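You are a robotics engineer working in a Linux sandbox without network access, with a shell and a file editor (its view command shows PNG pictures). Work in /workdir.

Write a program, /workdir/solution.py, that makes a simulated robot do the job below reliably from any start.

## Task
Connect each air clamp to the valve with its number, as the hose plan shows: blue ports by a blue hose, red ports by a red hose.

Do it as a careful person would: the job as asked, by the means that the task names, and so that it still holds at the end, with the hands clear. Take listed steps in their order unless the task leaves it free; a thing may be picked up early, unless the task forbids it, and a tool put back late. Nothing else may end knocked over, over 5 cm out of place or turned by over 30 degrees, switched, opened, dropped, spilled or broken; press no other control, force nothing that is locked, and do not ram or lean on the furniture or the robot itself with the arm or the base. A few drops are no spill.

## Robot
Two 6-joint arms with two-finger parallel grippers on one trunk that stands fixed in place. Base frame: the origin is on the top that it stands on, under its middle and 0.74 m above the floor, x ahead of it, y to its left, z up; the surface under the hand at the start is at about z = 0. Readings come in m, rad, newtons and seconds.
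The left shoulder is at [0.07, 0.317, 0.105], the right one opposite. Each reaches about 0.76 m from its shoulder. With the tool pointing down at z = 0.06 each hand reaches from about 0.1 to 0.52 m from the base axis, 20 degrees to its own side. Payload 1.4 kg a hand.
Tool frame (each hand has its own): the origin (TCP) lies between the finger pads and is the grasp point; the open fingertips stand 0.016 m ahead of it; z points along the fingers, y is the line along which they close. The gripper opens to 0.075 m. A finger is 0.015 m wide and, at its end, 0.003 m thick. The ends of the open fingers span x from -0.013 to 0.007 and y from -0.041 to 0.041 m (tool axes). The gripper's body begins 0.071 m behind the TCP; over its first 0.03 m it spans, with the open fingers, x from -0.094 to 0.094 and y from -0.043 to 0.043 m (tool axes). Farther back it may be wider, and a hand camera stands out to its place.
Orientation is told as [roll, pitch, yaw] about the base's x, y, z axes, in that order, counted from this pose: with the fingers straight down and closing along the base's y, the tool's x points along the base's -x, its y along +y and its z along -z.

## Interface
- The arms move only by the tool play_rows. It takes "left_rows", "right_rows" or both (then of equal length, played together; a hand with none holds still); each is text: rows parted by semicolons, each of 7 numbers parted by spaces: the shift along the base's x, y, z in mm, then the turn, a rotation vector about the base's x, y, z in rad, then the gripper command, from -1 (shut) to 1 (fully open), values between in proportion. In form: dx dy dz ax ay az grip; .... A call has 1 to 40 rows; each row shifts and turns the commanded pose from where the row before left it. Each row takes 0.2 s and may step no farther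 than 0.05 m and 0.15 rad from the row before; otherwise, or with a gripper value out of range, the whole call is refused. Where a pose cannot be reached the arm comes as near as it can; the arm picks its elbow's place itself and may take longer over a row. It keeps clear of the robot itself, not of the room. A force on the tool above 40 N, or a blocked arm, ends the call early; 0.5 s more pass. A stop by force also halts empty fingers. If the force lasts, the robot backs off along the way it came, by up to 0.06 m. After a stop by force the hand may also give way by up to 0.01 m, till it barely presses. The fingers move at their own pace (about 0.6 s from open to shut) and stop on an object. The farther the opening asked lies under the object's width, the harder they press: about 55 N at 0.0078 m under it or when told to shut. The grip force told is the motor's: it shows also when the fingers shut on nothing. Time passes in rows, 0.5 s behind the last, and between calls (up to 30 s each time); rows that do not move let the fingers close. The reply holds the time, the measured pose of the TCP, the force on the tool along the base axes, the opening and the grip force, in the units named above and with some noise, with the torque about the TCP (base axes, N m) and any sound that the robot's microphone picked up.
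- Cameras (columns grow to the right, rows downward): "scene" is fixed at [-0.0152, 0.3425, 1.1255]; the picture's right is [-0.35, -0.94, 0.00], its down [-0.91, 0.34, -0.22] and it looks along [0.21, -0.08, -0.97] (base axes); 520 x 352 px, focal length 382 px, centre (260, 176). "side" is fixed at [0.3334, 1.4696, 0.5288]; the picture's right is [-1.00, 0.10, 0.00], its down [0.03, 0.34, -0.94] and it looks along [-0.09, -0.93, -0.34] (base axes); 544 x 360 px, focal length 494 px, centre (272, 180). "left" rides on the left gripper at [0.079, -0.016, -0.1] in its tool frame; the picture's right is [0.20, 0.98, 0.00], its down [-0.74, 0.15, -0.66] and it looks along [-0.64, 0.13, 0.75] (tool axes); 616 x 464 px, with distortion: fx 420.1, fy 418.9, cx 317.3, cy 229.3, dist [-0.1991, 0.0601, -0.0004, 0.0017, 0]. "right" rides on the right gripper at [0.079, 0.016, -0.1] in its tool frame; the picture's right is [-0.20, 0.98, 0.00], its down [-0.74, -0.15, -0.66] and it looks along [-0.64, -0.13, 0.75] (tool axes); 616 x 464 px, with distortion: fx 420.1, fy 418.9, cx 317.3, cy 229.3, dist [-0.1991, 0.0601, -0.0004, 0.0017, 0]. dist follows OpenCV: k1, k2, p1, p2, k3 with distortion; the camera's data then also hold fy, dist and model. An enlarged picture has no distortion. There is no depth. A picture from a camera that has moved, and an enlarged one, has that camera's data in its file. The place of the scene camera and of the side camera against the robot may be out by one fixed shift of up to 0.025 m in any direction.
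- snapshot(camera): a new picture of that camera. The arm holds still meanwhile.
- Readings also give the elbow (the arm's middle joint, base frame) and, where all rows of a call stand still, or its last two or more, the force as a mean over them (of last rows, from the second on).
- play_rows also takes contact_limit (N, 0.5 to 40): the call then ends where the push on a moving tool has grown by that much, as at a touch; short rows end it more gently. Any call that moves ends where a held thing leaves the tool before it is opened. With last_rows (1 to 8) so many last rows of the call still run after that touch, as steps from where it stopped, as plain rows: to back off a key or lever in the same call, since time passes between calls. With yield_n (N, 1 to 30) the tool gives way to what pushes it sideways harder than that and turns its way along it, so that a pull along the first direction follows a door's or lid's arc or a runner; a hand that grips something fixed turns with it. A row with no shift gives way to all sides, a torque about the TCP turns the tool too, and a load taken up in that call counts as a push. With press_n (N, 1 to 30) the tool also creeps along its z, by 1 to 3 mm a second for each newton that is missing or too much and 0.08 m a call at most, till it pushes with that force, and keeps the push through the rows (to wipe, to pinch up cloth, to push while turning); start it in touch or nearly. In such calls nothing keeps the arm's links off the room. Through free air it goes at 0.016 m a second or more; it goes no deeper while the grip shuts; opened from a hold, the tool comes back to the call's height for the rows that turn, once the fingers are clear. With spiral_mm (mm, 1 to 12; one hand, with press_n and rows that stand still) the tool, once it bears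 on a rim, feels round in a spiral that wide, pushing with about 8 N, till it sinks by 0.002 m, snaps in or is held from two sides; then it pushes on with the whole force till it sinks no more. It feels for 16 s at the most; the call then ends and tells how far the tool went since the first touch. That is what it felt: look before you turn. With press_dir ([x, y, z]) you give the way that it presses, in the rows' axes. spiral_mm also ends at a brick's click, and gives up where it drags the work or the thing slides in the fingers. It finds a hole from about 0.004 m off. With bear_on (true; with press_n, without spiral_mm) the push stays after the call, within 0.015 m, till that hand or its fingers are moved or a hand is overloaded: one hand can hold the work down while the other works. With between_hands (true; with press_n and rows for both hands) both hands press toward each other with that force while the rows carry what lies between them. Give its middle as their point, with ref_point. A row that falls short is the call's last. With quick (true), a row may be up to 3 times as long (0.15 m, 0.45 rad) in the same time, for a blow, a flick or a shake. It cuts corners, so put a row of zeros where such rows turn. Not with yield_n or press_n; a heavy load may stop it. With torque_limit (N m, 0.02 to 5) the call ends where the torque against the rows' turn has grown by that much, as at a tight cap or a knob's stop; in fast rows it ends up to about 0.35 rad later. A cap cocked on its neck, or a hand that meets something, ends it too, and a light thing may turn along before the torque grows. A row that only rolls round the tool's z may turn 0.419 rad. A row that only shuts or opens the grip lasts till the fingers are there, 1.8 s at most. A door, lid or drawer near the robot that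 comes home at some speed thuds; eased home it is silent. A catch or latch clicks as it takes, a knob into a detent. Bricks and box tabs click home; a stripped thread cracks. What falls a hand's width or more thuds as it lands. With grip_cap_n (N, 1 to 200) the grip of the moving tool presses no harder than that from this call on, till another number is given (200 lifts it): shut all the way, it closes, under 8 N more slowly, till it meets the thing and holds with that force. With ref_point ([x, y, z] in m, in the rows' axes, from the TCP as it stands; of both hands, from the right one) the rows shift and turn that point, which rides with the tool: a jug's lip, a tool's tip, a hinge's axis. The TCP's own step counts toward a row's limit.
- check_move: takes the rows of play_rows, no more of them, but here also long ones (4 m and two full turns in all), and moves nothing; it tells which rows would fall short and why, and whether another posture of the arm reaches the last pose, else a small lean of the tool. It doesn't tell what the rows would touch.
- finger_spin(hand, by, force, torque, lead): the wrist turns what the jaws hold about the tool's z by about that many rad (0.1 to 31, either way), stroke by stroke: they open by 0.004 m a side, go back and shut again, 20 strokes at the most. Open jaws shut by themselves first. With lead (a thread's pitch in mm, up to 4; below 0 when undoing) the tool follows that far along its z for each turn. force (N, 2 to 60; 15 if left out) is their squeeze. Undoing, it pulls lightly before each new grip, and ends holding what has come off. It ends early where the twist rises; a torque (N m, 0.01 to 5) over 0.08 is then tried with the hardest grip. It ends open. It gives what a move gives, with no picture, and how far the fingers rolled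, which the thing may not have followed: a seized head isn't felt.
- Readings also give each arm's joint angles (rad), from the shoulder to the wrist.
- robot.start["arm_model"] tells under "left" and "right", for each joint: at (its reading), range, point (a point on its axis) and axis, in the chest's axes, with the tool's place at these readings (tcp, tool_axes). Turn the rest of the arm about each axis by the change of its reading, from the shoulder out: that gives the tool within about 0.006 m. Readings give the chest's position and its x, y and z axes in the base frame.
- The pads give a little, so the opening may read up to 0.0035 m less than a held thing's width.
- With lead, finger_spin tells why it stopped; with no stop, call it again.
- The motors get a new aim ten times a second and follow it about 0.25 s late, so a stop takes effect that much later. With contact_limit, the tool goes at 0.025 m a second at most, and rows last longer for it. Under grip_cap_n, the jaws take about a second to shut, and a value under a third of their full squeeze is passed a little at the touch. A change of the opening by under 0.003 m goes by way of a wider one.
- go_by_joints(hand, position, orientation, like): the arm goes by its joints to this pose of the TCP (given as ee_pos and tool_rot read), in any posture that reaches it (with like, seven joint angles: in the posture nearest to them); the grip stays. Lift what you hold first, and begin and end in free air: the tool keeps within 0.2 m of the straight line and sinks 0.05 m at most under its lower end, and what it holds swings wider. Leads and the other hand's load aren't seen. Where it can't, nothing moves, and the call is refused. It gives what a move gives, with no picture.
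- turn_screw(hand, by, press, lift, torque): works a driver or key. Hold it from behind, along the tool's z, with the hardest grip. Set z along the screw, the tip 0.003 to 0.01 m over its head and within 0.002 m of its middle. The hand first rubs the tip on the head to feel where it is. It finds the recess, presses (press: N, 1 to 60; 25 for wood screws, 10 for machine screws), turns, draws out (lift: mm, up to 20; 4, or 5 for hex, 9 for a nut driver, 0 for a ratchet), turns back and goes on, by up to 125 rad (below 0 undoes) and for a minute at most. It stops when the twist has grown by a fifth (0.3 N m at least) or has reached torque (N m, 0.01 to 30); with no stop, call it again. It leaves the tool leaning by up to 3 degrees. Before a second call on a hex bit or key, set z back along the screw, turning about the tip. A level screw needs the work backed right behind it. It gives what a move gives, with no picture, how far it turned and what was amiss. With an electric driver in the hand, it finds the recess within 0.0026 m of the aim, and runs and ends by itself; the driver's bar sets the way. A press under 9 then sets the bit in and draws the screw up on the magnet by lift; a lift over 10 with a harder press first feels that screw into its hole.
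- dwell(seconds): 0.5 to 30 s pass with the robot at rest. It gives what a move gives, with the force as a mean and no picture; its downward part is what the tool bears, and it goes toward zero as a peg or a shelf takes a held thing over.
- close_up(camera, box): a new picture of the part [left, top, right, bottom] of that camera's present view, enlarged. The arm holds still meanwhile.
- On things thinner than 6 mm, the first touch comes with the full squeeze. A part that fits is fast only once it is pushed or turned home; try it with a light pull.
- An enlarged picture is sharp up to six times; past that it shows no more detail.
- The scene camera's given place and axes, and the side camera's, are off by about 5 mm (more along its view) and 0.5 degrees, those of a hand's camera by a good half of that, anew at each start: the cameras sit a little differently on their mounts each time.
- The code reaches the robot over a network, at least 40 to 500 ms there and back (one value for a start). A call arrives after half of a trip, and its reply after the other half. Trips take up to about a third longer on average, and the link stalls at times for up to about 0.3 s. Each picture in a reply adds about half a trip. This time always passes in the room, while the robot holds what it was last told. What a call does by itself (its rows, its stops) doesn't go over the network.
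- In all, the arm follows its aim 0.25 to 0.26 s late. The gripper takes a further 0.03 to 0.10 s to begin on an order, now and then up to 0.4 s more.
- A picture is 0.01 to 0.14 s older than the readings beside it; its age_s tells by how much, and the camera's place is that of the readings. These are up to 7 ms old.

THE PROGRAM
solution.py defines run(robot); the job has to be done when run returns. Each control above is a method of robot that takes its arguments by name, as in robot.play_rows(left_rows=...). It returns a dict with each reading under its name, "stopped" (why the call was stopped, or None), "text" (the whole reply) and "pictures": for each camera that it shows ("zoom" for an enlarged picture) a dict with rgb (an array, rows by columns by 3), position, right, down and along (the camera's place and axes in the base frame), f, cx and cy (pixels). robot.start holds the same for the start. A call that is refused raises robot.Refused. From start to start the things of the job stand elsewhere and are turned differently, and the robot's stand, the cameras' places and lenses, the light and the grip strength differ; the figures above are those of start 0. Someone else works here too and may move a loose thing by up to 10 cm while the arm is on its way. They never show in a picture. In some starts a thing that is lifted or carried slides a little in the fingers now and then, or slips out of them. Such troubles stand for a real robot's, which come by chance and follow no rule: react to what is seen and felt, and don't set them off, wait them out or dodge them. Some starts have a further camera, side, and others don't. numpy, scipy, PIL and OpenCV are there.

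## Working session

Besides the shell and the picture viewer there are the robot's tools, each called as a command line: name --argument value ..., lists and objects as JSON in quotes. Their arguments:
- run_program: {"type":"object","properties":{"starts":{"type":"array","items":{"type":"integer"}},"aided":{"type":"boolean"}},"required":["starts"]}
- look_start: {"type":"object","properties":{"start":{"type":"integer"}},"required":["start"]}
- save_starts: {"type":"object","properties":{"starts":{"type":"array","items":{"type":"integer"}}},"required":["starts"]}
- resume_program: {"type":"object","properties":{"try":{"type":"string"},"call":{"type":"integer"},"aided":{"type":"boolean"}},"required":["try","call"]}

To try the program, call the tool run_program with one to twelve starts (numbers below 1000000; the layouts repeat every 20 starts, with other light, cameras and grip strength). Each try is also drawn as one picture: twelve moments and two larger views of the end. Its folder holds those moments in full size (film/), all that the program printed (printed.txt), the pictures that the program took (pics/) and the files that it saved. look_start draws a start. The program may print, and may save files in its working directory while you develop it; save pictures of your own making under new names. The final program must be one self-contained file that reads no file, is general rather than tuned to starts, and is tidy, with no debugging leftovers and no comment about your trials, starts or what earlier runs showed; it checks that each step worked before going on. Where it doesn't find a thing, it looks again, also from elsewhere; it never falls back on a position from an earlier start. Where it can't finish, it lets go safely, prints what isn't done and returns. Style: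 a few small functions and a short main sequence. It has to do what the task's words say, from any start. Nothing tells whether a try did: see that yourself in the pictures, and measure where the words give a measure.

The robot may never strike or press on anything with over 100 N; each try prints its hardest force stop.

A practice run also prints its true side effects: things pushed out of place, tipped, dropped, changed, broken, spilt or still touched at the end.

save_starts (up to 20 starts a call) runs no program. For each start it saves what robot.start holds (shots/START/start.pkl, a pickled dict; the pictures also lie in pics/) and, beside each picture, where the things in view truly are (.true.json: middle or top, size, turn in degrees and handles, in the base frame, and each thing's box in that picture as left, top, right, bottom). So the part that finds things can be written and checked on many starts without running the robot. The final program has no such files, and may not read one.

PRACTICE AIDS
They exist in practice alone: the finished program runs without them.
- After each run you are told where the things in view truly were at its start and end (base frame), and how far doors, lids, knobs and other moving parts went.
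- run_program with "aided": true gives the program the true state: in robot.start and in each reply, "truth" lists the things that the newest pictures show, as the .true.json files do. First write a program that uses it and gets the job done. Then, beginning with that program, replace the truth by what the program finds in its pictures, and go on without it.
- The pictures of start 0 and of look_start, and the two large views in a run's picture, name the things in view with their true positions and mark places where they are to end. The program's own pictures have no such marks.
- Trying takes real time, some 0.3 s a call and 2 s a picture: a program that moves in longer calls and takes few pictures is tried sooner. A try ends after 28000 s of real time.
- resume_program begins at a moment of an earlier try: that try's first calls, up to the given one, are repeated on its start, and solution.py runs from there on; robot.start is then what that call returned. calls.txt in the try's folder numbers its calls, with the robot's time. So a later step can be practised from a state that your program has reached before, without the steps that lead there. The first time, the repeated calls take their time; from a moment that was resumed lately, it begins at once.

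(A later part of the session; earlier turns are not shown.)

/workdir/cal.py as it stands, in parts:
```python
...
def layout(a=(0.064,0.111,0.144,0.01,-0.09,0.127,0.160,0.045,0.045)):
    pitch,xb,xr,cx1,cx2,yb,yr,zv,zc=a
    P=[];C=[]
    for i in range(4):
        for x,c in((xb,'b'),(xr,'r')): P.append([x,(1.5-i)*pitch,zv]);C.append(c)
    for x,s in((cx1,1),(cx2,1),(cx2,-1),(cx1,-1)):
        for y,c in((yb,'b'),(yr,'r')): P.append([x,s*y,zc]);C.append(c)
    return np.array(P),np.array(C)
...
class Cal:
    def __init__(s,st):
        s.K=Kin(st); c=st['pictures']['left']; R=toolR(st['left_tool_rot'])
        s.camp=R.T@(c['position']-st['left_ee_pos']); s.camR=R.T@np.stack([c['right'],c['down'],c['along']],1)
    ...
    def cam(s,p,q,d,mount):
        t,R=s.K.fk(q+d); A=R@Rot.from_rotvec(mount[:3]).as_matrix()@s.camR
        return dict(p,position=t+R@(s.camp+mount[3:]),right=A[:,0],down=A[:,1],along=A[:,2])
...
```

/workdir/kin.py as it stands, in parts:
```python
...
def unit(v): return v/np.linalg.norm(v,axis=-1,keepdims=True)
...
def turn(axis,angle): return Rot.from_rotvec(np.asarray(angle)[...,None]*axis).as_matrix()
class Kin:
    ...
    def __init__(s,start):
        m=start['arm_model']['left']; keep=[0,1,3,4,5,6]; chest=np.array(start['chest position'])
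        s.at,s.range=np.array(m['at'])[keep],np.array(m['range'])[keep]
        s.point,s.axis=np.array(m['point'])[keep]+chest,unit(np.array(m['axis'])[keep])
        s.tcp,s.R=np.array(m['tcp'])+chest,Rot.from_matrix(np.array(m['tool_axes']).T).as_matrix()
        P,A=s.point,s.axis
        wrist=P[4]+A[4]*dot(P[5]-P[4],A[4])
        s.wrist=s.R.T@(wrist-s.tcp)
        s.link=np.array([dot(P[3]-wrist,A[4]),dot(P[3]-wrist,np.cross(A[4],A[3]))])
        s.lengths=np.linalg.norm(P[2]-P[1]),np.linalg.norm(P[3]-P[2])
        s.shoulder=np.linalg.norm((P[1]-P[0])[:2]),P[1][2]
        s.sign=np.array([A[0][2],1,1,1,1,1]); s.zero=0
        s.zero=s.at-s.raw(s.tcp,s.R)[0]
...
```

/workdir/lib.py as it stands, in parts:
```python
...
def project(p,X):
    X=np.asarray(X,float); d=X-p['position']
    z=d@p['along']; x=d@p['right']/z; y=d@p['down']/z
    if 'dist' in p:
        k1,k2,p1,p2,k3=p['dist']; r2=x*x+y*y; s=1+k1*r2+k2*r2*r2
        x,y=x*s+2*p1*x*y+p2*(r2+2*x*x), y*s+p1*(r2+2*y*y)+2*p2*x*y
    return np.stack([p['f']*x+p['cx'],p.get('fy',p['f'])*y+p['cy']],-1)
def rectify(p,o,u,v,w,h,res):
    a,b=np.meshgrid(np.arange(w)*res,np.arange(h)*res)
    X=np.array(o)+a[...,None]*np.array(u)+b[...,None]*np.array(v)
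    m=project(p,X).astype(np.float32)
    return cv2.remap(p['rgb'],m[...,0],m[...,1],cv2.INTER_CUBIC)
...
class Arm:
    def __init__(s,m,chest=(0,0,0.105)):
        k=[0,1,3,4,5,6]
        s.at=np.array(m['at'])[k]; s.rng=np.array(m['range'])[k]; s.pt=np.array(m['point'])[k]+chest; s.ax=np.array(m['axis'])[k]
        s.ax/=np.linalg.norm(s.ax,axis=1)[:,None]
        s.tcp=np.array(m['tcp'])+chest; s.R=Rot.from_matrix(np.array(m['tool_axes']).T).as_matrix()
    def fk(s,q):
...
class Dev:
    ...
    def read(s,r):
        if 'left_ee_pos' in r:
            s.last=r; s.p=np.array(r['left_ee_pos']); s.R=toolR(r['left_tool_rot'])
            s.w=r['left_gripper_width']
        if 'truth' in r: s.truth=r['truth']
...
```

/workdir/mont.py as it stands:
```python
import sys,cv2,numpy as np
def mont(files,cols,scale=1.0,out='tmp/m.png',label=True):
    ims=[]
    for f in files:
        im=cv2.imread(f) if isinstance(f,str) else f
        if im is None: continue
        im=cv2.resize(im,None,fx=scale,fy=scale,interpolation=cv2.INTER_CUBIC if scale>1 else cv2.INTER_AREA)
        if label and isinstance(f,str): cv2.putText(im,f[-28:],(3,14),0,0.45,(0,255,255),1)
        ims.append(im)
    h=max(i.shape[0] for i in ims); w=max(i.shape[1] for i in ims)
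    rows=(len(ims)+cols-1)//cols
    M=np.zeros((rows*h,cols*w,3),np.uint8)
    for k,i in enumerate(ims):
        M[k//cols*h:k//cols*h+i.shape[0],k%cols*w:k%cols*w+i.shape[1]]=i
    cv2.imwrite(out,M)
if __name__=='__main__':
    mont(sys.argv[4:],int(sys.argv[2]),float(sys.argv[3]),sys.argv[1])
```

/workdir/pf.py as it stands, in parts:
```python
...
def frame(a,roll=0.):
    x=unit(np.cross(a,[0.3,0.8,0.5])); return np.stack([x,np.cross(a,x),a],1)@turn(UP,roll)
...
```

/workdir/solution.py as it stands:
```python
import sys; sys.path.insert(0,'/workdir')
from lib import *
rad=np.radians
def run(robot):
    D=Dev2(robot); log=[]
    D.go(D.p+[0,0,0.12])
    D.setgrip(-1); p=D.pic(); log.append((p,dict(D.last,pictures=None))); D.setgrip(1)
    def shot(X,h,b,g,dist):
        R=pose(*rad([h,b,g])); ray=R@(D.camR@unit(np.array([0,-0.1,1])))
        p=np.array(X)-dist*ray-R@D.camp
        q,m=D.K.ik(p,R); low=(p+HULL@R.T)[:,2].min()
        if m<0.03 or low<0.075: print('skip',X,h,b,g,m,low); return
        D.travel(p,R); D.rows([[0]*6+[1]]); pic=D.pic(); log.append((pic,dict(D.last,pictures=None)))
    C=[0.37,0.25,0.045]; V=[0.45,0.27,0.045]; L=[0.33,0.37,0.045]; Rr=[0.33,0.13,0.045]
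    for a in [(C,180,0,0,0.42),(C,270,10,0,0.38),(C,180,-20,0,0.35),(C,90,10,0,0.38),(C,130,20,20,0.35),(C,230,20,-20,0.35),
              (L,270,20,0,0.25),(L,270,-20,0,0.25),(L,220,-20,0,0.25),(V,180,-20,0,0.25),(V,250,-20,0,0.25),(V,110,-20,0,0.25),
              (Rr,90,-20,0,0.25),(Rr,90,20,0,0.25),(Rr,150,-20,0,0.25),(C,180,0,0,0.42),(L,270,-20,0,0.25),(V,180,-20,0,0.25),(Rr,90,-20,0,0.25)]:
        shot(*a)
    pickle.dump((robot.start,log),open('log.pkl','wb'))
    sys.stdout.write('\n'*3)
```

```bash
cd /workdir; cat > cal2.py <<'EOF'
from cal import *
np.set_printoptions(suppress=True,linewidth=170)
D=pickle.load(open('tmp/cal.pkl','rb'))
Cs=[Cal(pickle.load(open(f'runs/012_start{s}/log.pkl','rb'))[0]) for s in(0,3,6)]
a0=np.array((0.064,0.111,0.144,0.01,-0.09,0.127,0.160,0.045,0.045))
N=15
def run(extra):
    def res(z,parts=False):
        a=z[:9]; sag=z[9:15]; P=layout(a)[0]; out=[[(a[3]-0.01)/1e-4,(a[8]-0.045)/1e-4],sag/(0.2 if extra>0 else 1e-5)]; px=[]
        for n,(C,(pics,Q,L,obs,x0)) in enumerate(zip(Cs,D)):
            x=z[15+(N+6)*n:][:N+6]; W=P@turn(UP,x[14]).T+[x[12],x[13],0]
            out+=[x[:6]/0.03,x[6:9]/0.006,x[9:12]/0.003,x[15:]/(0.01 if extra>1 else 1e-6)]
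            for k,m in obs.items():
                dq=np.sign(Q[k]-Q[k-1]) if k else np.sign(Q[0]-C.K.at)
                px.append((project(C.cam(pics[k],Q[k],x[:6]+sag*L[k]+x[15:]*dq,x[6:12]),W[[i for i,u in m]])-[u for i,u in m]).ravel())
        if parts: return px
        return np.concatenate(out+[p/0.4 for p in px])
    z=np.r_[a0,np.zeros(6),np.concatenate([np.r_[d[4],np.zeros(6)] for d in D])]
    z=least_squares(res,z,loss='soft_l1',x_scale=0.01,max_nfev=12).x
    px=res(z,True)
    print('extra',extra,'rms',np.sqrt(np.mean(np.concatenate(px)**2)).round(2),'layout',(z[:9]*1000).round(2),'sag',z[9:15].round(3))
    for n in range(3):
        x=z[15+(N+6)*n:][:N+6]; print(np.degrees(x[:9]).round(2),(x[9:15]*1000).round(1),np.degrees(x[15:]).round(2))
    print(np.array([np.sqrt(np.mean(p**2)) for p in px]).round(1))
for e in(0,1,2): run(e)
EOF
time python3 cal2.py
```

```text
extra 0 rms 0.77 layout [ 64.57 111.83 145.24  10.   -90.14 127.53 160.59  43.88  44.99] sag [-0.  0.  0.  0.  0. -0.]
[ 0.   -0.16  0.49 -1.51  1.03 -0.87 -0.08 -0.04  0.04] [  2.5  -0.4  -4.3 359.4 253.    3.7] [-0.  0. -0.  0. -0. -0.]
[ 0.   -0.34  0.51  1.96  0.47  1.17 -0.16  0.08 -0.05] [ -0.1   0.2  -0.2 344.9 248.8   2.5] [-0.  0.  0.  0. -0. -0.]
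[-0.   -0.29  0.94 -0.12  0.86 -1.14 -0.08 -0.26  0.04] [  6.2  -0.5  -6.9 351.9 252.1  -0.5] [-0.  0.  0. -0. -0. -0.]
[0.3 0.7 0.3 0.8 0.5 0.9 0.7 0.3 0.3 1.4 0.7 0.5 0.9 0.3 1.2 0.4 0.7 0.8 0.5 0.6 1.6 0.4 0.7 0.5 0.6 0.9 0.2 0.8 1.3 0.5 0.9 0.9 0.4]
extra 1 rms 0.77 layout [ 64.54 111.79 145.18  10.   -90.09 127.43 160.48  43.87  44.99] sag [ 0.     0.005 -0.001  0.    -0.    -0.   ]
[-0.03 -0.3   0.5  -1.44  1.03 -0.91 -0.07 -0.03  0.01] [  2.5  -0.5  -3.9 359.1 253.1   3.9] [-0.  0. -0. -0. -0. -0.]
[-0.02 -0.48  0.56  1.98  0.46  1.12 -0.15  0.09 -0.08] [ -0.1   0.2   0.  344.6 248.9   2.7] [-0.  0.  0.  0. -0. -0.]
[-0.04 -0.43  0.91 -0.02  0.85 -1.18 -0.06 -0.26  0.03] [  6.3  -0.5  -6.4 351.7 252.3  -0.3] [-0.  0.  0. -0. -0. -0.]
[0.3 0.7 0.3 0.8 0.5 0.8 0.7 0.3 0.3 1.4 0.7 0.5 0.9 0.3 1.2 0.4 0.6 0.8 0.5 0.6 1.6 0.4 0.7 0.5 0.6 0.9 0.2 0.8 1.3 0.5 0.9 0.9 0.5]
extra 2 rms 0.5 layout [ 64.11 111.41 144.61  10.   -89.94 127.27 160.37  44.16  44.99] sag [ 0.     0.009  0.066  0.029 -0.021  0.001]
[ 0.   -0.47 -0.52 -1.25  1.08 -0.82 -0.04 -0.01  0.03] [  2.   -0.3  -3.  358.8 253.5   4.4] [-0.09  0.03  0.01  0.01 -0.08 -0.07]
[ 0.01 -0.54 -0.2   1.76  0.49  1.28 -0.16  0.24 -0.05] [ -1.6   0.4  -0.8 345.2 249.1   4.2] [-0.1   0.02  0.04  0.03 -0.02 -0.16]
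[ 0.02 -0.53 -0.25  0.24  0.85 -0.92 -0.14 -0.16  0.04] [  5.6  -0.6  -5.3 351.6 252.5   2.5] [-0.1  -0.06 -0.03 -0.02 -0.05 -0.21]
[0.3 0.2 0.3 0.5 0.5 0.4 0.3 0.4 0.5 0.6 0.3 0.4 0.6 0.3 0.6 0.4 0.5 0.6 0.4 0.6 0.9 0.4 0.6 0.9 0.6 0.4 0.3 0.4 0.7 0.4 0.5 0.4 0.4]
real	0m19.180s
user	0m21.947s
sys	0m0.176s
```

```bash
cd /workdir; python3 - <<'EOF'
from lib import *
from mont import mont
np.set_printoptions(suppress=True,linewidth=170,precision=2)
ims=[]
for s in range(20):
    st=pickle.load(open(f'shots/{s}/start.pkl','rb')); p=st['pictures']['left']; im=p['rgb']
    f=np.r_[im[300:360,110:150].reshape(-1,3),im[300:360,460:500].reshape(-1,3)].mean(0)
    w=np.median(im[:150,150:].reshape(-1,3),0)
    print(s,im.shape,round(p['f']),round(p['cx']),round(p['cy']),'finger',f,f/f[1],'wood',w,w/w[1],(w/f)/(w/f)[1], np.array(st['left_ee_pos']), list(st['pictures']))
    ims.append(im[:,:,::-1])
mont(ims,5,0.6,'tmp/a.png')
EOF
```

```text
0 (464, 616, 3) 420 317 229 finger [48.8  47.68 43.93] [1.02 1.   0.92] wood [178. 161. 122.] [1.11 1.   0.76] [1.08 1.   0.82] [0.16 0.54 0.14] ['scene', 'right', 'left', 'side']
1 (464, 616, 3) 420 317 229 finger [62.09 59.83 55.72] [1.04 1.   0.93] wood [230. 206. 159.] [1.12 1.   0.77] [1.08 1.   0.83] [0.16 0.54 0.13] ['scene', 'right', 'left', 'side']
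2 (464, 616, 3) 420 317 229 finger [48.19 43.45 38.09] [1.11 1.   0.88] wood [186. 160. 117.] [1.16 1.   0.73] [1.05 1.   0.83] [0.19 0.63 0.12] ['scene', 'right', 'left', 'side']
3 (464, 616, 3) 420 317 229 finger [44.16 40.74 36.52] [1.08 1.   0.9 ] wood [177. 156. 117.] [1.13 1.   0.75] [1.05 1.   0.84] [0.19 0.63 0.12] ['scene', 'right', 'left', 'side']
4 (464, 616, 3) 420 317 229 finger [68.   61.89 55.76] [1.1 1.  0.9] wood [228. 196. 146.] [1.16 1.   0.74] [1.06 1.   0.83] [0.16 0.54 0.14] ['scene', 'right', 'left', 'side']
5 (464, 616, 3) 420 317 229 finger [53.28 46.68 39.33] [1.14 1.   0.84] wood [199. 166. 118.] [1.2  1.   0.71] [1.05 1.   0.84] [0.16 0.54 0.13] ['scene', 'right', 'left', 'side']
6 (464, 616, 3) 420 317 229 finger [61.51 58.15 54.37] [1.06 1.   0.94] wood [208. 182. 139.] [1.14 1.   0.76] [1.08 1.   0.82] [0.16 0.54 0.13] ['scene', 'right', 'left', 'side']
7 (464, 616, 3) 420 317 229 finger [42.72 38.97 35.29] [1.1  1.   0.91] wood [164. 141. 104.] [1.16 1.   0.74] [1.06 1.   0.81] [0.16 0.54 0.13] ['scene', 'right', 'left', 'side']
8 (464, 616, 3) 420 317 229 finger [43.67 38.42 33.91] [1.14 1.   0.88] wood [173. 145. 106.] [1.19 1.   0.73] [1.05 1.   0.83] [0.16 0.54 0.13] ['scene', 'right', 'left', 'side']
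9 (464, 616, 3) 420 317 229 finger [58.86 56.64 51.87] [1.04 1.   0.92] wood [204. 183. 140.] [1.11 1.   0.77] [1.07 1.   0.84] [0.16 0.54 0.13] ['scene', 'right', 'left', 'side']
10 (464, 616, 3) 420 317 229 finger [31.74 31.32 30.02] [1.01 1.   0.96] wood [142. 131. 106.] [1.08 1.   0.81] [1.07 1.   0.84] [0.16 0.54 0.13] ['scene', 'right', 'left', 'side']
11 (464, 616, 3) 420 317 229 finger [51.2  47.47 44.14] [1.08 1.   0.93] wood [190. 165. 126.] [1.15 1.   0.76] [1.07 1.   0.82] [0.16 0.54 0.13] ['scene', 'right', 'left', 'side']
12 (464, 616, 3) 420 317 229 finger [48.11 43.9  37.26] [1.1  1.   0.85] wood [166. 142.  99.] [1.17 1.   0.7 ] [1.07 1.   0.82] [0.16 0.54 0.13] ['scene', 'right', 'left', 'side']
13 (464, 616, 3) 420 317 229 finger [54.5  50.21 43.58] [1.09 1.   0.87] wood [232. 203. 155.] [1.14 1.   0.76] [1.05 1.   0.88] [0.19 0.63 0.11] ['scene', 'right', 'left', 'side']
14 (464, 616, 3) 420 317 229 finger [47.49 46.24 41.35] [1.03 1.   0.89] wood [184. 167. 124.] [1.1  1.   0.74] [1.07 1.   0.83] [0.16 0.54 0.13] ['scene', 'right', 'left', 'side']
15 (464, 616, 3) 420 317 229 finger [37.35 34.24 30.5 ] [1.09 1.   0.89] wood [154. 135.  99.] [1.14 1.   0.73] [1.05 1.   0.82] [0.16 0.54 0.13] ['scene', 'right', 'left', 'side']
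16 (464, 616, 3) 420 317 229 finger [61.69 56.17 50.49] [1.1 1.  0.9] wood [215. 184. 135.] [1.17 1.   0.73] [1.06 1.   0.82] [0.16 0.54 0.13] ['scene', 'right', 'left', 'side']
17 (464, 616, 3) 420 317 229 finger [55.32 50.48 46.92] [1.1  1.   0.93] wood [200. 171. 131.] [1.17 1.   0.77] [1.07 1.   0.82] [0.16 0.54 0.13] ['scene', 'right', 'left', 'side']
18 (464, 616, 3) 420 317 229 finger [53.19 49.12 42.48] [1.08 1.   0.86] wood [203. 177. 128.] [1.15 1.   0.72] [1.06 1.   0.84] [0.16 0.54 0.13] ['scene', 'right', 'left', 'side']
19 (464, 616, 3) 420 317 229 finger [39.67 39.31 36.52] [1.01 1.   0.93] wood [163. 151. 116.] [1.08 1.   0.77] [1.07 1.   0.83] [0.16 0.54 0.13] ['scene', 'right', 'left', 'side']
```

View /workdir/tmp/a.png

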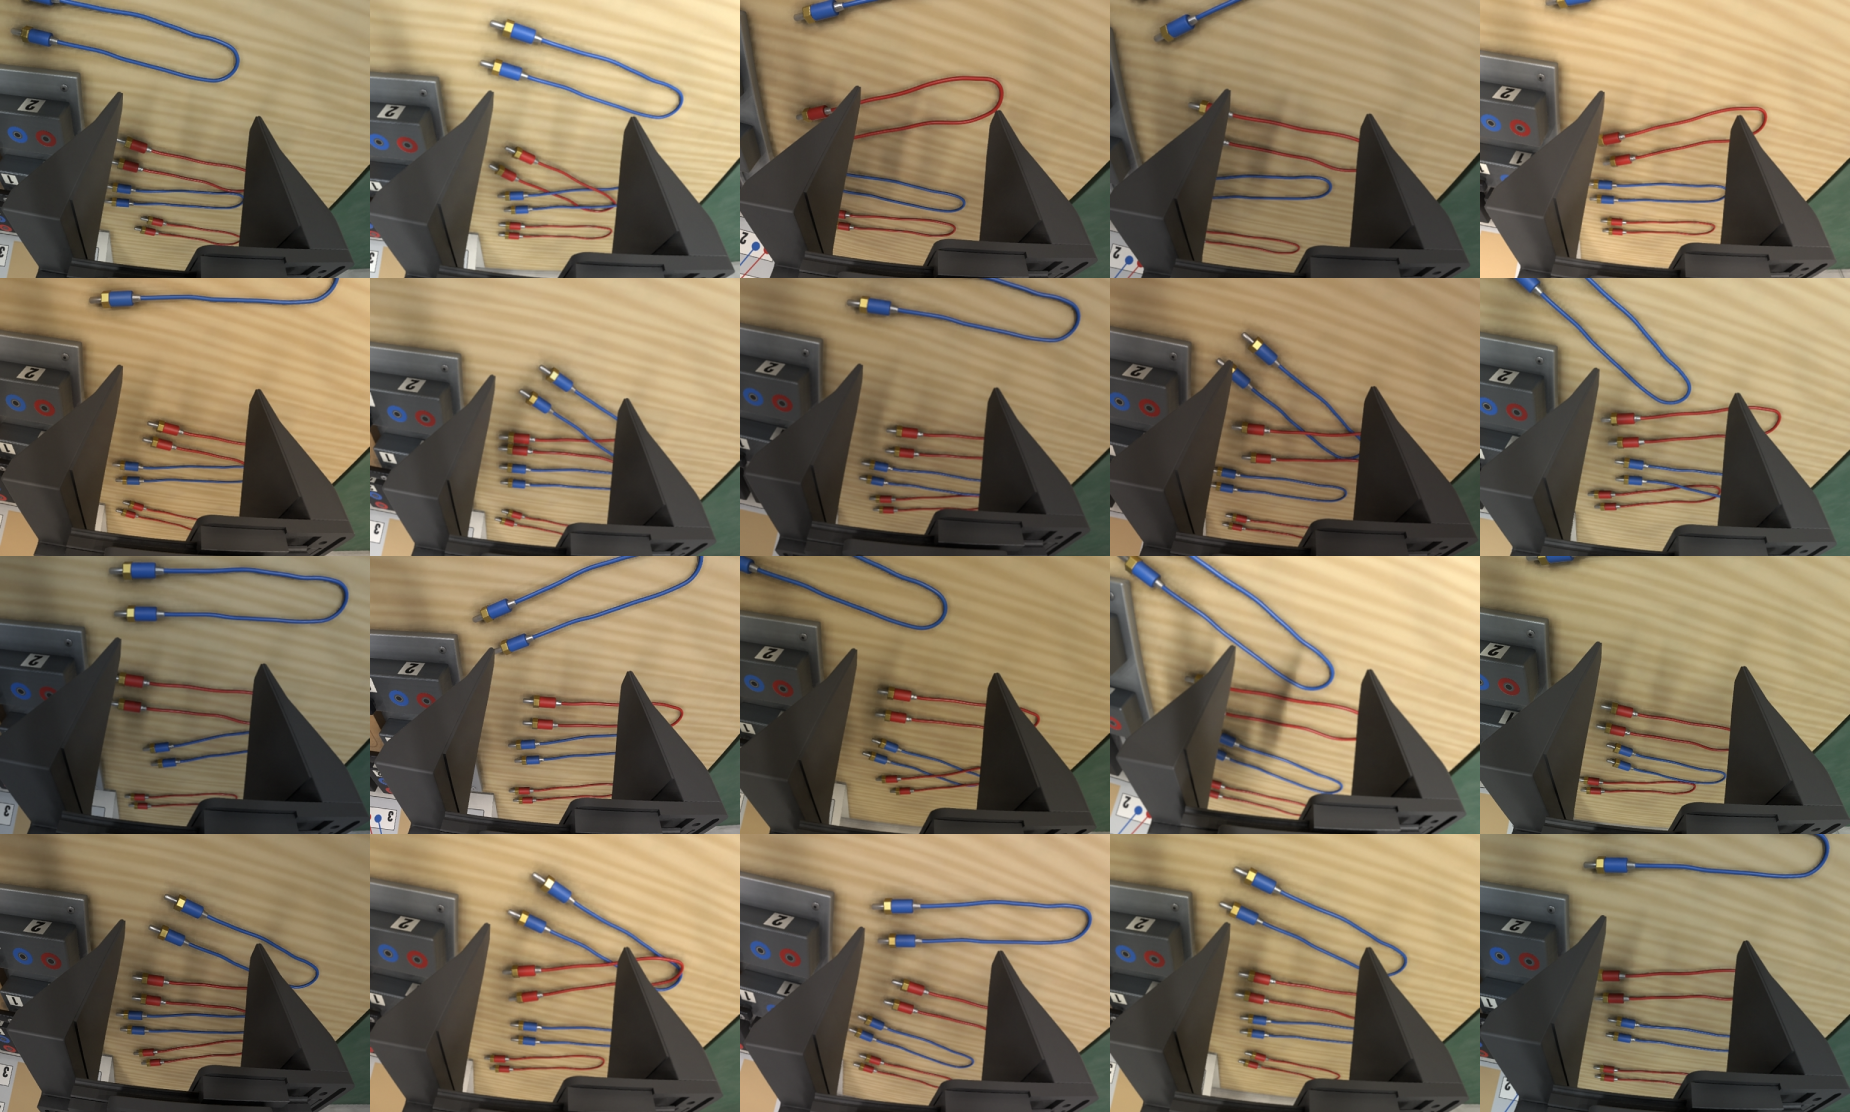

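```bash
cd /workdir; cat > t1.py <<'EOF'
from cal import *
from mont import mont
np.set_printoptions(suppress=True,linewidth=170,precision=2)
ims=[];T=[]
for s in range(20):
    st=pickle.load(open(f'shots/{s}/start.pkl','rb')); p=st['pictures']['left']; C=Cal(st)
    p=dict(p,position=C.camp,right=C.camR[:,0],down=C.camR[:,1],along=C.camR[:,2])
    us=[];A=np.array([[0.005,sg*(0.0375+0.0015),0.016] for sg in(-1,1)])
    for a in A:
        res=0.0001; v=unit(np.cross([0,1,0],C.camp-a)); v*=-np.sign(v[2]); o=a-0.012*(v+[0,1,0])
        im=rectify(p,o,[0,1,0],v,240,240,res); g=im.max(2).astype(float)
        m=g<(np.percentile(g,5)+np.percentile(g,80))/2
        lab=ndi.label(m)[0]; m=lab==np.bincount(lab[-1][lab[-1]>0]).argmax()
        top=np.argmax(m.sum(1)>=12); col=np.nonzero(m[top+10])[0].mean()
        X=o+res*(col*np.array([0,1,0])+top*v); us.append(project(p,X)); im=im[:,:,::-1].copy(); cv2.circle(im,(int(col),int(top)),3,(0,0,255),-1); ims.append(im)
    r=least_squares(lambda t:(project(p,A-t/1000)-us).ravel(),np.zeros(3))
    print(s,r.x,C.camR.T@r.x,r.fun,st['left_gripper_width']); T.append(np.r_[r.x,C.camR.T@r.x])
print(np.mean(T,0),np.std(T,0))
mont(ims,10,0.7,'tmp/a.png')
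EOF
python3 t1.py
```

```text
0 [ 0.18 -0.19  1.45] [-0.15 -1.12  0.96] [-0.07  0.43  0.08 -0.46] 0.0749
1 [-3.62 -0.37  4.99] [-1.1  -0.66  6.04] [-0.11  0.71  0.14 -0.76] 0.0748
2 [-4.22  0.89  0.98] [0.01 2.61 3.57] [ 0.05 -0.29 -0.06  0.31] 0.0749
3 [-3.53  1.3   3.  ] [0.55 0.84 4.71] [ 0.05 -0.29 -0.06  0.3 ] 0.0748
4 [ 0.53 -0.51  0.75] [-0.39 -0.96  0.15] [-0.02  0.14  0.03 -0.15] 0.0748
5 [-2.79  0.64 -0.33] [0.06 2.38 1.63] [-0.02  0.14  0.03 -0.15] 0.0748
6 [ 3.49 -0.04 -1.28] [ 0.68 -1.75 -3.22] [-0.05  0.29  0.06 -0.3 ] 0.0749
7 [-0.83  2.1  -2.95] [ 1.89  2.87 -1.41] [ 0.02 -0.14 -0.03  0.15] 0.075
8 [-8.01  1.68  5.16] [0.02 2.79 9.27] [-0.11  0.72  0.15 -0.76] 0.0748
9 [-1.94  2.59  3.03] [ 2.14 -0.16  3.88] [-0.09  0.57  0.11 -0.61] 0.075
10 [-7.13  1.49  3.96] [0.02 2.92 7.76] [-0.02  0.14  0.03 -0.15] 0.0748
11 [  5.04  -8.23 -16.34] [ -7.04   5.74 -16.66] [ -1.57   9.6    2.01 -10.21] 0.075
12 [-0.72  2.18  4.87] [ 2.   -2.33  4.42] [ 0.07 -0.43 -0.09  0.46] 0.0749
13 [-1.67 -1.13 -0.45] [-1.45  1.36  0.58] [-0.02  0.14  0.03 -0.15] 0.0752
14 [-7.26  0.78  4.13] [-0.71  2.79  7.88] [ 0.13 -0.86 -0.18  0.92] 0.0749
15 [-2.14 -0.27 -2.63] [-0.71  3.26 -0.64] [ 0.05 -0.29 -0.06  0.31] 0.0754
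16 [-2.12  1.79  1.01] [1.32 1.17 2.36] [ 0.02 -0.14 -0.03  0.15] 0.0751
17 [0.04 0.19 1.89] [ 0.2  -1.24  1.42] [ 0.07 -0.43 -0.09  0.46] 0.075
18 [-2.07  1.1   2.93] [ 0.65 -0.23  3.69] [ 0. -0.  0. -0.] 0.0751
19 [-7.77 -1.08  1.73] [-2.63  4.43  6.17] [ 0.07 -0.43 -0.09  0.46] 0.0753
[-2.33  0.25  0.79 -0.23  1.24  2.13] [3.39 2.22 4.57 1.94 2.17 5.37]
```

View /workdir/tmp/a.png

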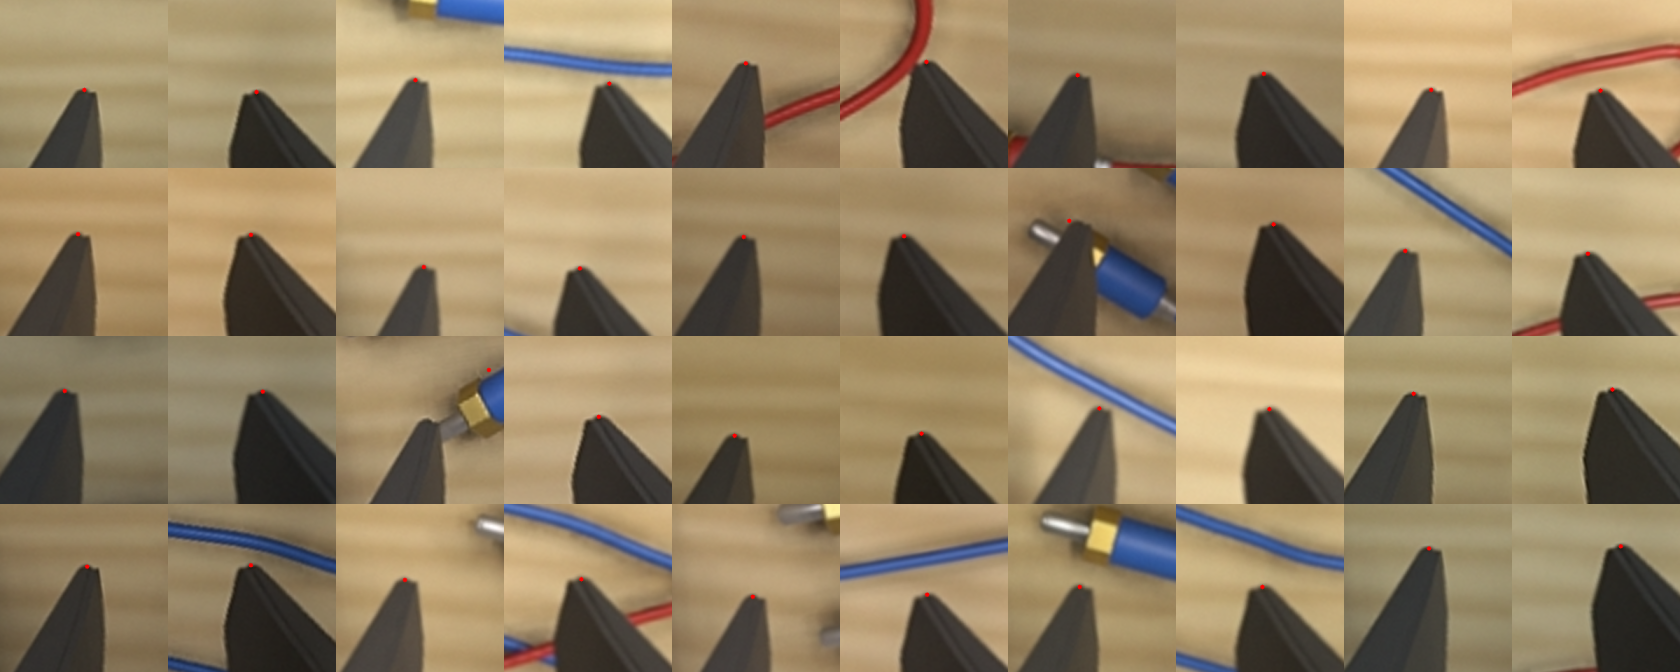

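```bash
mkdir -p /workdir/src; cd /workdir; cat > src/a_core.py <<'EOF'
"""Connects the four air clamps to their valves, with the left arm and its hand camera.

A plug is picked up lying down, turned upright between the fingers against the wall of a clamp,
and pushed into its port till it clicks. Places are in the fixture's frame: the origin is on the
table under its middle, x points to the valves. Lengths are in metres, angles in radians.
"""
import cv2
import numpy as np
from scipy import ndimage
from scipy.optimize import least_squares
from scipy.spatial.transform import Rotation
import dev  #D

X, Y, UP = np.eye(3)
DEG = np.pi / 180

# The fixture: its ports, the outer walls of the clamps, and its solids (x range, |y| range, top).
TOP, WALL = 0.045, 0.178
PORTS = {}
for n, (clamp_x, clamp_side) in enumerate([(0.01, 1), (-0.09, 1), (-0.09, -1), (0.01, -1)], 1):
    for tone, valve_x, clamp_y in (("blue", 0.1114, 0.1273), ("red", 0.1446, 0.1604)):
        PORTS["valve", n, tone] = np.array([valve_x, (2.5 - n) * 0.0641, TOP])
        PORTS["clamp", n, tone] = np.array([clamp_x, clamp_side * clamp_y, TOP])
SOLIDS = [(-0.16, 0.165, 0, 0.185, 0.012), (-0.12, 0.05, 0, 0.065, 0.035), (0.07, 0.162, 0, 0.122, TOP),
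          (-0.015, 0.035, 0.07, WALL, TOP), (-0.115, -0.065, 0.07, WALL, TOP),
          (0.01, 0.03, 0.04, 0.105, 0.065), (-0.09, -0.07, 0.04, 0.105, 0.065)]

# A plug: half the length and the radius of its sleeve, its nut, and its tip from the sleeve's middle.
SLEEVE, SLEEVE_R, NUT, NUT_R, TIP = 0.0095, 0.0065, 0.007, 0.0074, 0.0285

# The hand, in tool axes: the middle of the pads, the open fingertips, and points on its hull.
PAD = np.array([0.001, 0, 0.011])
FINGERTIPS = np.array([[0.007, -0.0392, 0.0157], [0.007, 0.0392, 0.0157]])
HULL = np.array([(x, y * width, z) for y in (-1, 0, 1) for x, width, z in [
    (-0.025, 0.02, 0), (-0.047, 0.028, -0.016), (-0.07, 0.036, -0.033), (-0.094, 0.043, -0.05), (0.007, 0.028, -0.02),
    (0.01, 0.04, -0.05), (0.03, 0.043, -0.071), (0.075, 0.038, -0.08), (0.11, 0.038, -0.11), (-0.06, 0.043, -0.13)]])


def unit(v):
    return v / np.linalg.norm(v, axis=-1, keepdims=True)


def dot(a, b):
    return (a * b).sum(-1)


def wrap(angle):
    return (angle + np.pi) % (2 * np.pi) - np.pi


def azimuth(v):
    return np.arctan2(v[..., 1], v[..., 0])


def turn(axis, angle=1.0):
    return Rotation.from_rotvec(np.asarray(angle)[..., None] * axis).as_matrix()


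def attitude(heading, lean=0.0, tilt=0.0):
    """Tool axes with the camera's side toward heading, the fingers leaning that way and tilted across it."""
    heading, lean, tilt = np.broadcast_arrays(heading, lean, tilt)
    return turn(UP, heading - np.pi) @ turn(X, tilt) @ turn(Y, lean) @ np.diag([-1.0, 1, -1])


def height(points, margin=0.0):
    """How high the fixture and the hose plan behind it stand at these places."""
    x, y = points[..., 0], np.abs(points[..., 1])
    top = np.clip(1.3 * (x + margin - 0.17), 0, 0.23) * (y < 0.215 + margin)
    for x0, x1, y0, y1, z in SOLIDS:
        top = np.maximum(top, z * ((x > x0 - margin) & (x < x1 + margin) & (y > y0 - margin) & (y < y1 + margin)))
    return top


def clearance(p, R):
    """The least height of the hand's hull over what stands under it."""
    hull = p[..., None, :] + HULL @ np.swapaxes(R, -1, -2)
    return (hull[..., 2] - height(hull, 0.01)).min(-1)


def reading(reply):
    return np.array(reply["left_ee_pos"]), Rotation.from_euler("xyz", reply["left_tool_rot"]).as_matrix() * [-1, 1, -1]


class Chain:
    """Closed-form kinematics of the left arm, in the base frame."""

    def __init__(self, start):
        model, chest = start["arm_model"]["left"], np.array(start["chest position"])
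        self.at, self.range, point, axis = (np.delete(model[k], 2, 0) for k in ("at", "range", "point", "axis"))
        self.point, self.axis = P, A = point + chest, unit(axis)
        self.tcp, self.R = model["tcp"] + chest, Rotation.from_matrix(np.transpose(model["tool_axes"])).as_matrix()
        wrist = P[4] + A[4] * dot(P[5] - P[4], A[4])
        self.wrist = (wrist - self.tcp) @ self.R
        self.link = dot(P[3] - wrist, A[4]), dot(P[3] - wrist, np.cross(A[4], A[3]))
        self.lengths = np.linalg.norm(P[2] - P[1]), np.linalg.norm(P[3] - P[2])
        self.zero = np.zeros(6)
        self.zero = self.at - self.joints(self.tcp, self.R)[0]

    def joints(self, p, R):
        """Joint angles for tool poses, and how far these keep from the ends of the arm's range."""
        wrist, x, z = p + R @ self.wrist, R[..., 0], R[..., 2]
        out = unit((wrist - self.point[0]) * [1, 1, 0])
        side = np.cross(UP, out)
        yaw_axis = unit(np.cross(z, side))
        forearm_end = wrist + self.link[0] * yaw_axis + self.link[1] * np.cross(yaw_axis, side)
        r = dot(forearm_end - self.point[0], out) - np.linalg.norm((self.point[1] - self.point[0])[:2])
        h, (a, b) = forearm_end[..., 2] - self.point[1, 2], self.lengths
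        stretch = (r * r + h * h - a * a - b * b) / (2 * a * b)
        elbow = np.arccos(stretch.clip(-1, 1))
        upper = np.arctan2(r, h) - np.arctan2(b * np.sin(elbow), a + b * np.cos(elbow))
        q = self.zero + np.stack([azimuth(out) * self.axis[0, 2], upper, elbow,
                                  np.arctan2(-yaw_axis[..., 2], dot(yaw_axis, out)) - upper - elbow,
                                  np.arcsin(dot(z, side).clip(-1, 1)),
                                  np.arctan2(dot(np.cross(z, yaw_axis), x), -dot(yaw_axis, x))], -1)
        return q, np.minimum(np.minimum(q - self.range[:, 0], self.range[:, 1] - q).min(-1), 0.98 - stretch)

    def pose(self, q):
        p, R = self.tcp, self.R
        for i in range(5, -1, -1):
            T = turn(self.axis[i], q[..., i] - self.at[i])
            p, R = self.point[i] + (T @ (p - self.point[i])[..., None])[..., 0], T @ R
        return p, R


class View:
    """A picture of the hand camera, with the camera's place and axes."""

    def __init__(self, picture, eye, axes):
        self.picture, self.rgb, self.eye, self.axes = picture, picture["rgb"], eye, axes
        self.focal = np.array([picture["f"], picture.get("fy", picture["f"])])
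        self.centre = np.array([picture["cx"], picture["cy"]])

    def project(self, points):
        local = (points - self.eye) @ self.axes
        xy = (local[..., :2] / np.maximum(local[..., 2:], 1e-3)).clip(-2, 2)
        k1, k2, p1, p2 = self.picture.get("dist", np.zeros(4))[:4]
        r2, shear = dot(xy, xy)[..., None], np.array([p2, p1])
        return (xy * (1 + k1 * r2 + k2 * r2 * r2 + 2 * dot(xy, shear)[..., None]) + r2 * shear) * self.focal + self.centre

    def colours(self, pixels):
        return cv2.remap(self.rgb, pixels.astype(np.float32), None, cv2.INTER_LINEAR)

    def patch(self, middle, half, step, across=X, down=Y):
        """The picture laid on a square in space: its colours and the places that they belong to."""
        s = np.arange(-half, half + step / 2, step)
        places = middle + s[None, :, None] * across + s[:, None, None] * down
        return self.colours(self.project(places)), places

    def along_ray(self, point, z):
        """The place at height z that is seen in line with point."""
        return self.eye + (point - self.eye) * (z - self.eye[2]) / (point[2] - self.eye[2])


class Arm:
    """The left arm. Its errors are six joint offsets, its camera's turn and shift, and the fixture's place and turn."""

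    def __init__(self, robot):
        self.robot, self.chain, self.errors, self.gain = robot, Chain(robot.start), np.zeros(16), np.ones(3, np.float32)
        self.opening, self.rings, self.tips = 0.075, [], None
        p, R = reading(robot.start)
        self.camera = camera = robot.start["pictures"]["left"]
        self.mount = (camera["position"] - p) @ R, R.T @ np.stack([camera[k] for k in ("right", "down", "along")], 1)
        self.note(robot.start)

    def note(self, reply):
        self.q, self.width = self.chain.joints(*reading(reply))[0], reply["left_gripper_width"]
        return reply

    def pose(self, q=None, errors=None):
        """The tool's true place and axes."""
        q, errors = self.q if q is None else q, self.errors if errors is None else errors
        (p, R), T = self.chain.pose(q + errors[:6]), turn(UP, errors[15])
        return (p - errors[12:15]) @ T, T.T @ R

    def joints(self, p, R):
        T = turn(UP, self.errors[15])
        q, margin = self.chain.joints(p @ T.T + self.errors[12:15], T @ R)
        return q - self.errors[:6], margin

    def lens(self, errors=None):
        """The camera's true place and axes on the tool."""
        errors = self.errors if errors is None else errors
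        return self.mount[0] + errors[9:12], turn(errors[6:9]) @ self.mount[1]

    def view(self, picture, q=None, errors=None):
        (p, R), (eye, axes) = self.pose(q, errors), self.lens(errors)
        return View(picture, p + R @ eye, R @ axes)

    def look(self, points=None):
        """A new picture, enlarged round the points if there are any."""
        if points is None:
            reply = self.robot.snapshot(camera="left")
        else:
            size, pixels = np.array(self.camera["rgb"].shape[1::-1]), self.view(self.camera).project(points)
            half = size / 2 * np.clip((np.ptp(pixels, axis=0) / size).max(), 1 / 4, 1)
            middle = np.clip((pixels.max(0) + pixels.min(0)) / 2, half, size - half)
            reply = self.robot.close_up(camera="left", box=[int(v) for v in (*(middle - half), *(middle + half))])
        picture = reply["pictures"]["left" if points is None else "zoom"]
        dev.seen(self, reply)  #D
        return self.view(dict(picture, rgb=picture["rgb"] * self.gain))

    def play(self, rows, **options):
        grip = self.opening / 0.0375 - 1
        text = ";".join(" ".join(f"{v:.4f}" for v in (*row, grip)) for row in rows)
        reply = self.note(self.robot.play_rows(left_rows=text, **options))
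        dev.played(self, rows, options, reply)  #D
        return reply

    def grip(self, opening, **options):
        self.opening = opening
        return self.play(np.zeros((1, 6)), **options)

    def follow(self, stops, step=0.04, **options):
        """Goes by the joints through these postures."""
        path = [self.q]
        for q in stops:
            p, R = self.chain.pose(np.linspace(path[-1], q, 21))
            effort = max(np.linalg.norm(np.diff(p, axis=0), axis=1).max() / step,
                         Rotation.from_matrix(R[1:] @ R[:-1].transpose(0, 2, 1)).magnitude().max() / 0.14)
            path += list(np.linspace(path[-1], q, int(20 * effort) + 2)[1:])
        p, R = self.chain.pose(np.array(path))
        rows = np.c_[np.diff(p, axis=0) * 1000, Rotation.from_matrix(R[1:] @ R[:-1].transpose(0, 2, 1)).as_rotvec()]
        for first in range(0, len(rows), 40):
            reply = self.play(rows[first:first + 40], **options)
            if reply["stopped"]:
                break
        return reply

    def move(self, p, R, **options):
        return self.follow([self.joints(p, R)[0]], **options)

    def shift(self, by, **options):
        p, R = self.pose()
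        return self.move(p + by, R, **options)

    def raised(self, p, R, level):
        """The posture over this pose at the given level, with the fingers leaning as little more as the arm needs."""
        rise, lean = (v.ravel() for v in np.meshgrid(np.linspace(max(level - p[2], 0), 0, 6), np.arange(0, 50, 5) * DEG))
        side = np.cross(UP, unit((p - (self.chain.point[0] - self.errors[12:15])) * [1, 1, 0]))
        q, margin = self.joints(p + rise[:, None] * UP, turn(side, -lean) @ R)
        return q[np.argmin(lean - 20 * rise + 100 * np.maximum(0.05 - margin, 0))]

    def travel(self, p, R, level=0.14, **options):
        """Goes up to the level, across, and down to the pose."""
        stops = [self.raised(*self.pose(), level), self.raised(p, R, level), self.joints(p, R)[0]]
        return self.follow(stops, **options)

    def choose(self, p, R, cost, room=0.005):
        """The cheapest of these poses that the arm can take with room round the hand, or None."""
        q, margin = self.joints(p, R)
        cost = np.where((margin > 0.05) & (clearance(p, R) > room), cost + 0.02 / np.maximum(margin, 0.05), np.inf)
        return (p[cost.argmin()], R[cost.argmin()]) if cost.min() < np.inf else None

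    def look_at(self, place, distance=0.3, heading=None, lean=None):
        """Brings the camera over the place, looking as steeply as it can unless an attitude is wanted."""
        headings, leans, tilts = DEG * np.mgrid[0:360:15, -30:41:10, -30:31:15].reshape(3, -1)
        R, (eye, axes) = attitude(headings, leans, tilts), self.lens()
        ray = R @ axes @ unit(np.array([0, -0.2, 1]))
        p = place - distance * ray - R @ eye
        cost = 3 * ray[:, 2] + 0.1 * np.abs(self.joints(p, R)[0] - self.q).max(1) + 100 * np.maximum(0.12 - p[:, 2], 0)
        if heading is not None:
            cost += 5 * (np.abs(wrap(headings - heading)) + np.abs(leans - lean) + np.abs(tilts))
        pose = self.choose(p, R, cost, 0.04)
        if pose:
            self.travel(*pose)
        return self.look()
EOF
cat > src/b_calib.py <<'EOF'


def tint(rgb, colour):
    """How blue, red or brassy the pixels are."""
    r, g, b = np.moveaxis(rgb, -1, 0)
    if colour == "blue":
        return (b - np.maximum(r, 0.9 * g)) / (b + 12)
    if colour == "red":
        return (r - np.maximum(g, b)) / (r + 12) - 0.1
    return np.minimum((g - b) / (g + 12), 1.3 * (g / (r + 1) - 0.45))


def find_rings(view, middle, half, colour, step=0.0005):
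    """The coloured rings round the ports in a square of the picture, the clearest first."""
    rgb, places = view.patch(middle, half + 0.016, step)
    slope = np.gradient(cv2.GaussianBlur(tint(rgb, colour), (0, 0), 0.0005 / step), step * 1000)
    size = np.hypot(*slope)
    offset = np.mgrid[-0.016:0.016 + step / 2:step, -0.016:0.016 + step / 2:step]
    radius = np.hypot(*offset) + 1e-9
    rims = np.exp(-((radius - 0.0057) / 0.0008) ** 2) - np.exp(-((radius - 0.0115) / 0.0008) ** 2)
    score = sum(cv2.filter2D(s * size / (size ** 2 + 0.04 ** 2), -1, rims * o / radius / np.abs(rims).sum())
                for s, o in zip(slope, offset))
    peaks = np.argwhere(((score == ndimage.maximum_filter(score, 21)) & (score > 0.3))[1:-1, 1:-1]) + 1
    found = []
    for j, i in sorted(peaks, key=lambda peak: -score[tuple(peak)]):
        a, b, c = np.array([score[j, i - 1:i + 2], score[j - 1:j + 2, i], np.full(3, 0)]).T
        found.append((places[j, i] + step / 2 * (a - c) / np.minimum(a - 2 * b + c, -1e-9), score[j, i]))
    return found


def clear_rings(view, middle):
    return [(colour, place) for colour in ("blue", "red")
            for place, score in find_rings(view, middle, 0.22, colour) if score > 0.5]


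def match_rings(rings, shift=np.zeros(3), angle=0.0):
    """The ports that the rings belong to, if the fixture lies shifted and turned like this."""
    T = turn(UP, angle)
    return [(port, place) for (_, _, colour), port in PORTS.items() for seen, place in rings
            if seen == colour and np.linalg.norm(T @ port + shift - place) < 0.022]


def fit_errors(arm):
    """Fits the arm's errors to all the rings and fingertips that it has seen."""
    def misfit(errors):
        parts = [errors[:6] / 0.03, errors[6:9] / 0.006, errors[9:12] / 0.004, errors[14:15] / 0.005]
        parts += [(arm.view(arm.camera, q, errors).project(ports) - pixels).ravel() for q, ports, pixels in arm.rings]
        if arm.tips is not None:
            parts.append(3 * (View(arm.camera, *arm.lens(errors)).project(FINGERTIPS) - arm.tips).ravel())
        return np.concatenate(parts)
    arm.errors = least_squares(misfit, arm.errors, loss="soft_l1", x_scale=0.01).x
    dev.log("errors", np.degrees(arm.errors[:9]), arm.errors[9:] * 1000, "rms", np.std(misfit(arm.errors)[13:]), [len(r[1]) for r in arm.rings])  #D


def learn(arm, view, matches):
    if len(matches) >= 3:
        ports, places = map(np.array, zip(*matches))
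        arm.rings.append((arm.q, ports, view.project(places)))


def find_fixture(arm):
    """Looks round in front of the arm till it sees the pattern of the sixteen rings."""
    shoulder = arm.chain.point[0] * [1, 1, 0]
    for reach, bearing in ((0.3, -10), (0.3, -35), (0.3, 15), (0.42, -10), (0.35, -60), (0.35, 40)):
        middle = shoulder + turn(UP, bearing * DEG) @ [reach, 0, TOP]
        view = arm.look_at(middle, 0.38, np.pi + bearing * DEG, -20 * DEG)
        rings, guesses = clear_rings(view, middle), []
        for blue, red in ((a, b) for first, a in rings for second, b in rings if (first, second) == ("blue", "red")):
            for kind, n, colour in PORTS:
                if colour == "blue" and abs(np.linalg.norm(red - blue) - 0.033) < 0.006:
                    angle = wrap(azimuth(red - blue) - azimuth(PORTS[kind, n, "red"] - PORTS[kind, n, "blue"]))
                    shift = blue - turn(UP, angle) @ PORTS[kind, n, "blue"]
                    guesses.append((match_rings(rings, shift, angle), [*shift, angle]))
        matches, place = max(guesses, key=lambda guess: len(guess[0]), default=([], None))
        if len(matches) >= 9:
            arm.errors[12:] = place
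            learn(arm, view, matches)
            return view
    raise Failed("the fixture was not found")


def find_fingertips(arm, pictures):
    """The pixels of the open fingertips: they are what stays dark in all the pictures."""
    view, tips = View(dict(arm.camera, rgb=np.max(pictures, 0)), *arm.mount), []
    for tip in FINGERTIPS:
        rgb, places = view.patch(tip, 0.012, 0.0001, Y, unit(np.cross(Y, view.eye - tip)))
        grey = rgb.max(2)
        parts = ndimage.label(grey < np.percentile(grey, [5, 80]).mean())[0]
        finger = parts == np.bincount(parts[-1], parts[-1] > 0).argmax()
        top = np.argmax(finger.sum(1) >= 12)
        tips.append(view.project(places[top][finger[top + 10]].mean(0)))
    return np.array(tips)


def calibrate(arm):
    """Finds the fixture, the arm's errors and the camera's colour cast."""
    view = find_fixture(arm)
    pictures = [arm.camera["rgb"], view.rgb]
    for x, y, heading, lean in ((-0.03, 0.12, 270, 15), (-0.02, 0.1, 225, -20), (0.1, 0, 180, -20),
                                (-0.02, -0.1, 135, -20), (-0.03, -0.12, 90, 15)):
        fit_errors(arm)
        view = arm.look_at(np.array([x, y, TOP]), 0.25, heading * DEG, lean * DEG)
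        learn(arm, view, match_rings(clear_rings(view, TOP * UP)))
        pictures.append(view.rgb)
    arm.tips = find_fingertips(arm, pictures)
    fit_errors(arm)
    brightest = np.max(pictures, 0).max(2)
    grey = np.mean(pictures, 0)[brightest < np.percentile(brightest, 20)].mean(0)
    arm.gain = (grey[1] / grey * [1.06, 1, 0.92]).astype(np.float32)
    dev.log("gain", arm.gain, grey)  #D
EOF
cat > dev.py <<'EOF'
"""development logging"""
import numpy as np, cv2, pickle, os, time
np.set_printoptions(suppress=True,linewidth=200,precision=2)
S=dict(calls=0,t=0,truth=[],n=0)
def fmt(a):
    if isinstance(a,np.ndarray): return np.array2string(a,precision=2 if np.abs(a).max()<10 else 1,separator=' ')
    if isinstance(a,float): return '%.2f'%a
    return str(a)
def log(*a):
    with open('log.txt','a') as f: f.write('%4d %6.1f '%(S['calls'],S['t'])+' '.join(fmt(x) for x in a)+'\n')
def seen(arm,reply):
    S['calls']+=1; S['t']=reply.get('time',S['t'])
    if 'left_ee_pos' in reply: arm.note(reply)
    S['truth']=reply.get('truth',[])
def played(arm,rows,options,r):
    S['calls']+=1; S['t']=r['time']; p,R=arm.pose()
    extra=[l for l in r['text'].split('\n') if not l.startswith(('time','left_','right_','chest','left joints'))]
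    hd=np.degrees(np.arctan2(-R[0,1],R[1,1])); hd=(180+hd)%360
    log('   .',len(rows),'p',p*1000,'h%.0f b%.0f'%(hd,np.degrees(np.arcsin(R[2,0]))),'F',r['left_force'],'w%.1f g%.0f'%(arm.width*1000,r['left_grip_force']),options or '',r['stopped'] or '',' | '.join(extra))
def save(name,im):
    os.makedirs('dbg',exist_ok=True); cv2.imwrite('dbg/%04d_%s.jpg'%(S['calls'],name),np.clip(im,0,255).astype(np.uint8)[:,:,::-1])
def dump(name,obj):
    os.makedirs('dbg',exist_ok=True); pickle.dump(obj,open('dbg/%04d_%s.pkl'%(S['calls'],name),'wb'))
def state(arm):
    pickle.dump({k:v for k,v in arm.__dict__.items() if k!='robot'},open('state.pkl','wb'))
EOF
cat > src/z_main.py <<'EOF'


class Failed(Exception):
    pass


def run(robot):
    arm = Arm(robot)
    calibrate(arm)
    dev.state(arm)
    for x, y in ((-0.15, -0.24), (0.0, -0.24), (0.15, -0.22), (0.1,-0.08),(0.1,0.08), (0.15, 0.26), (0, 0.26), (-0.15, 0.24),(-0.1,0.1),(-0.1,-0.1)):
        view = arm.look_at(np.array([x, y, 0]), 0.33)
        dev.dump("view", (view.picture, view.eye, view.axes, dev.S["truth"]))
EOF
cat > build.sh <<'EOF'
#!/bin/bash
# build.sh [final]
cd /workdir
if [ "$1" = final ]; then cat src/*.py | grep -v '#D$' > solution.py
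else (echo "import sys; sys.path.insert(0,'/workdir')"; cat src/*.py) > solution.py; fi
cat src/*.py > prog.py
python3 -c "import ast;ast.parse(open('/workdir/solution.py').read())"
EOF
chmod +x build.sh; ./build.sh
```

```text
(no output)
```

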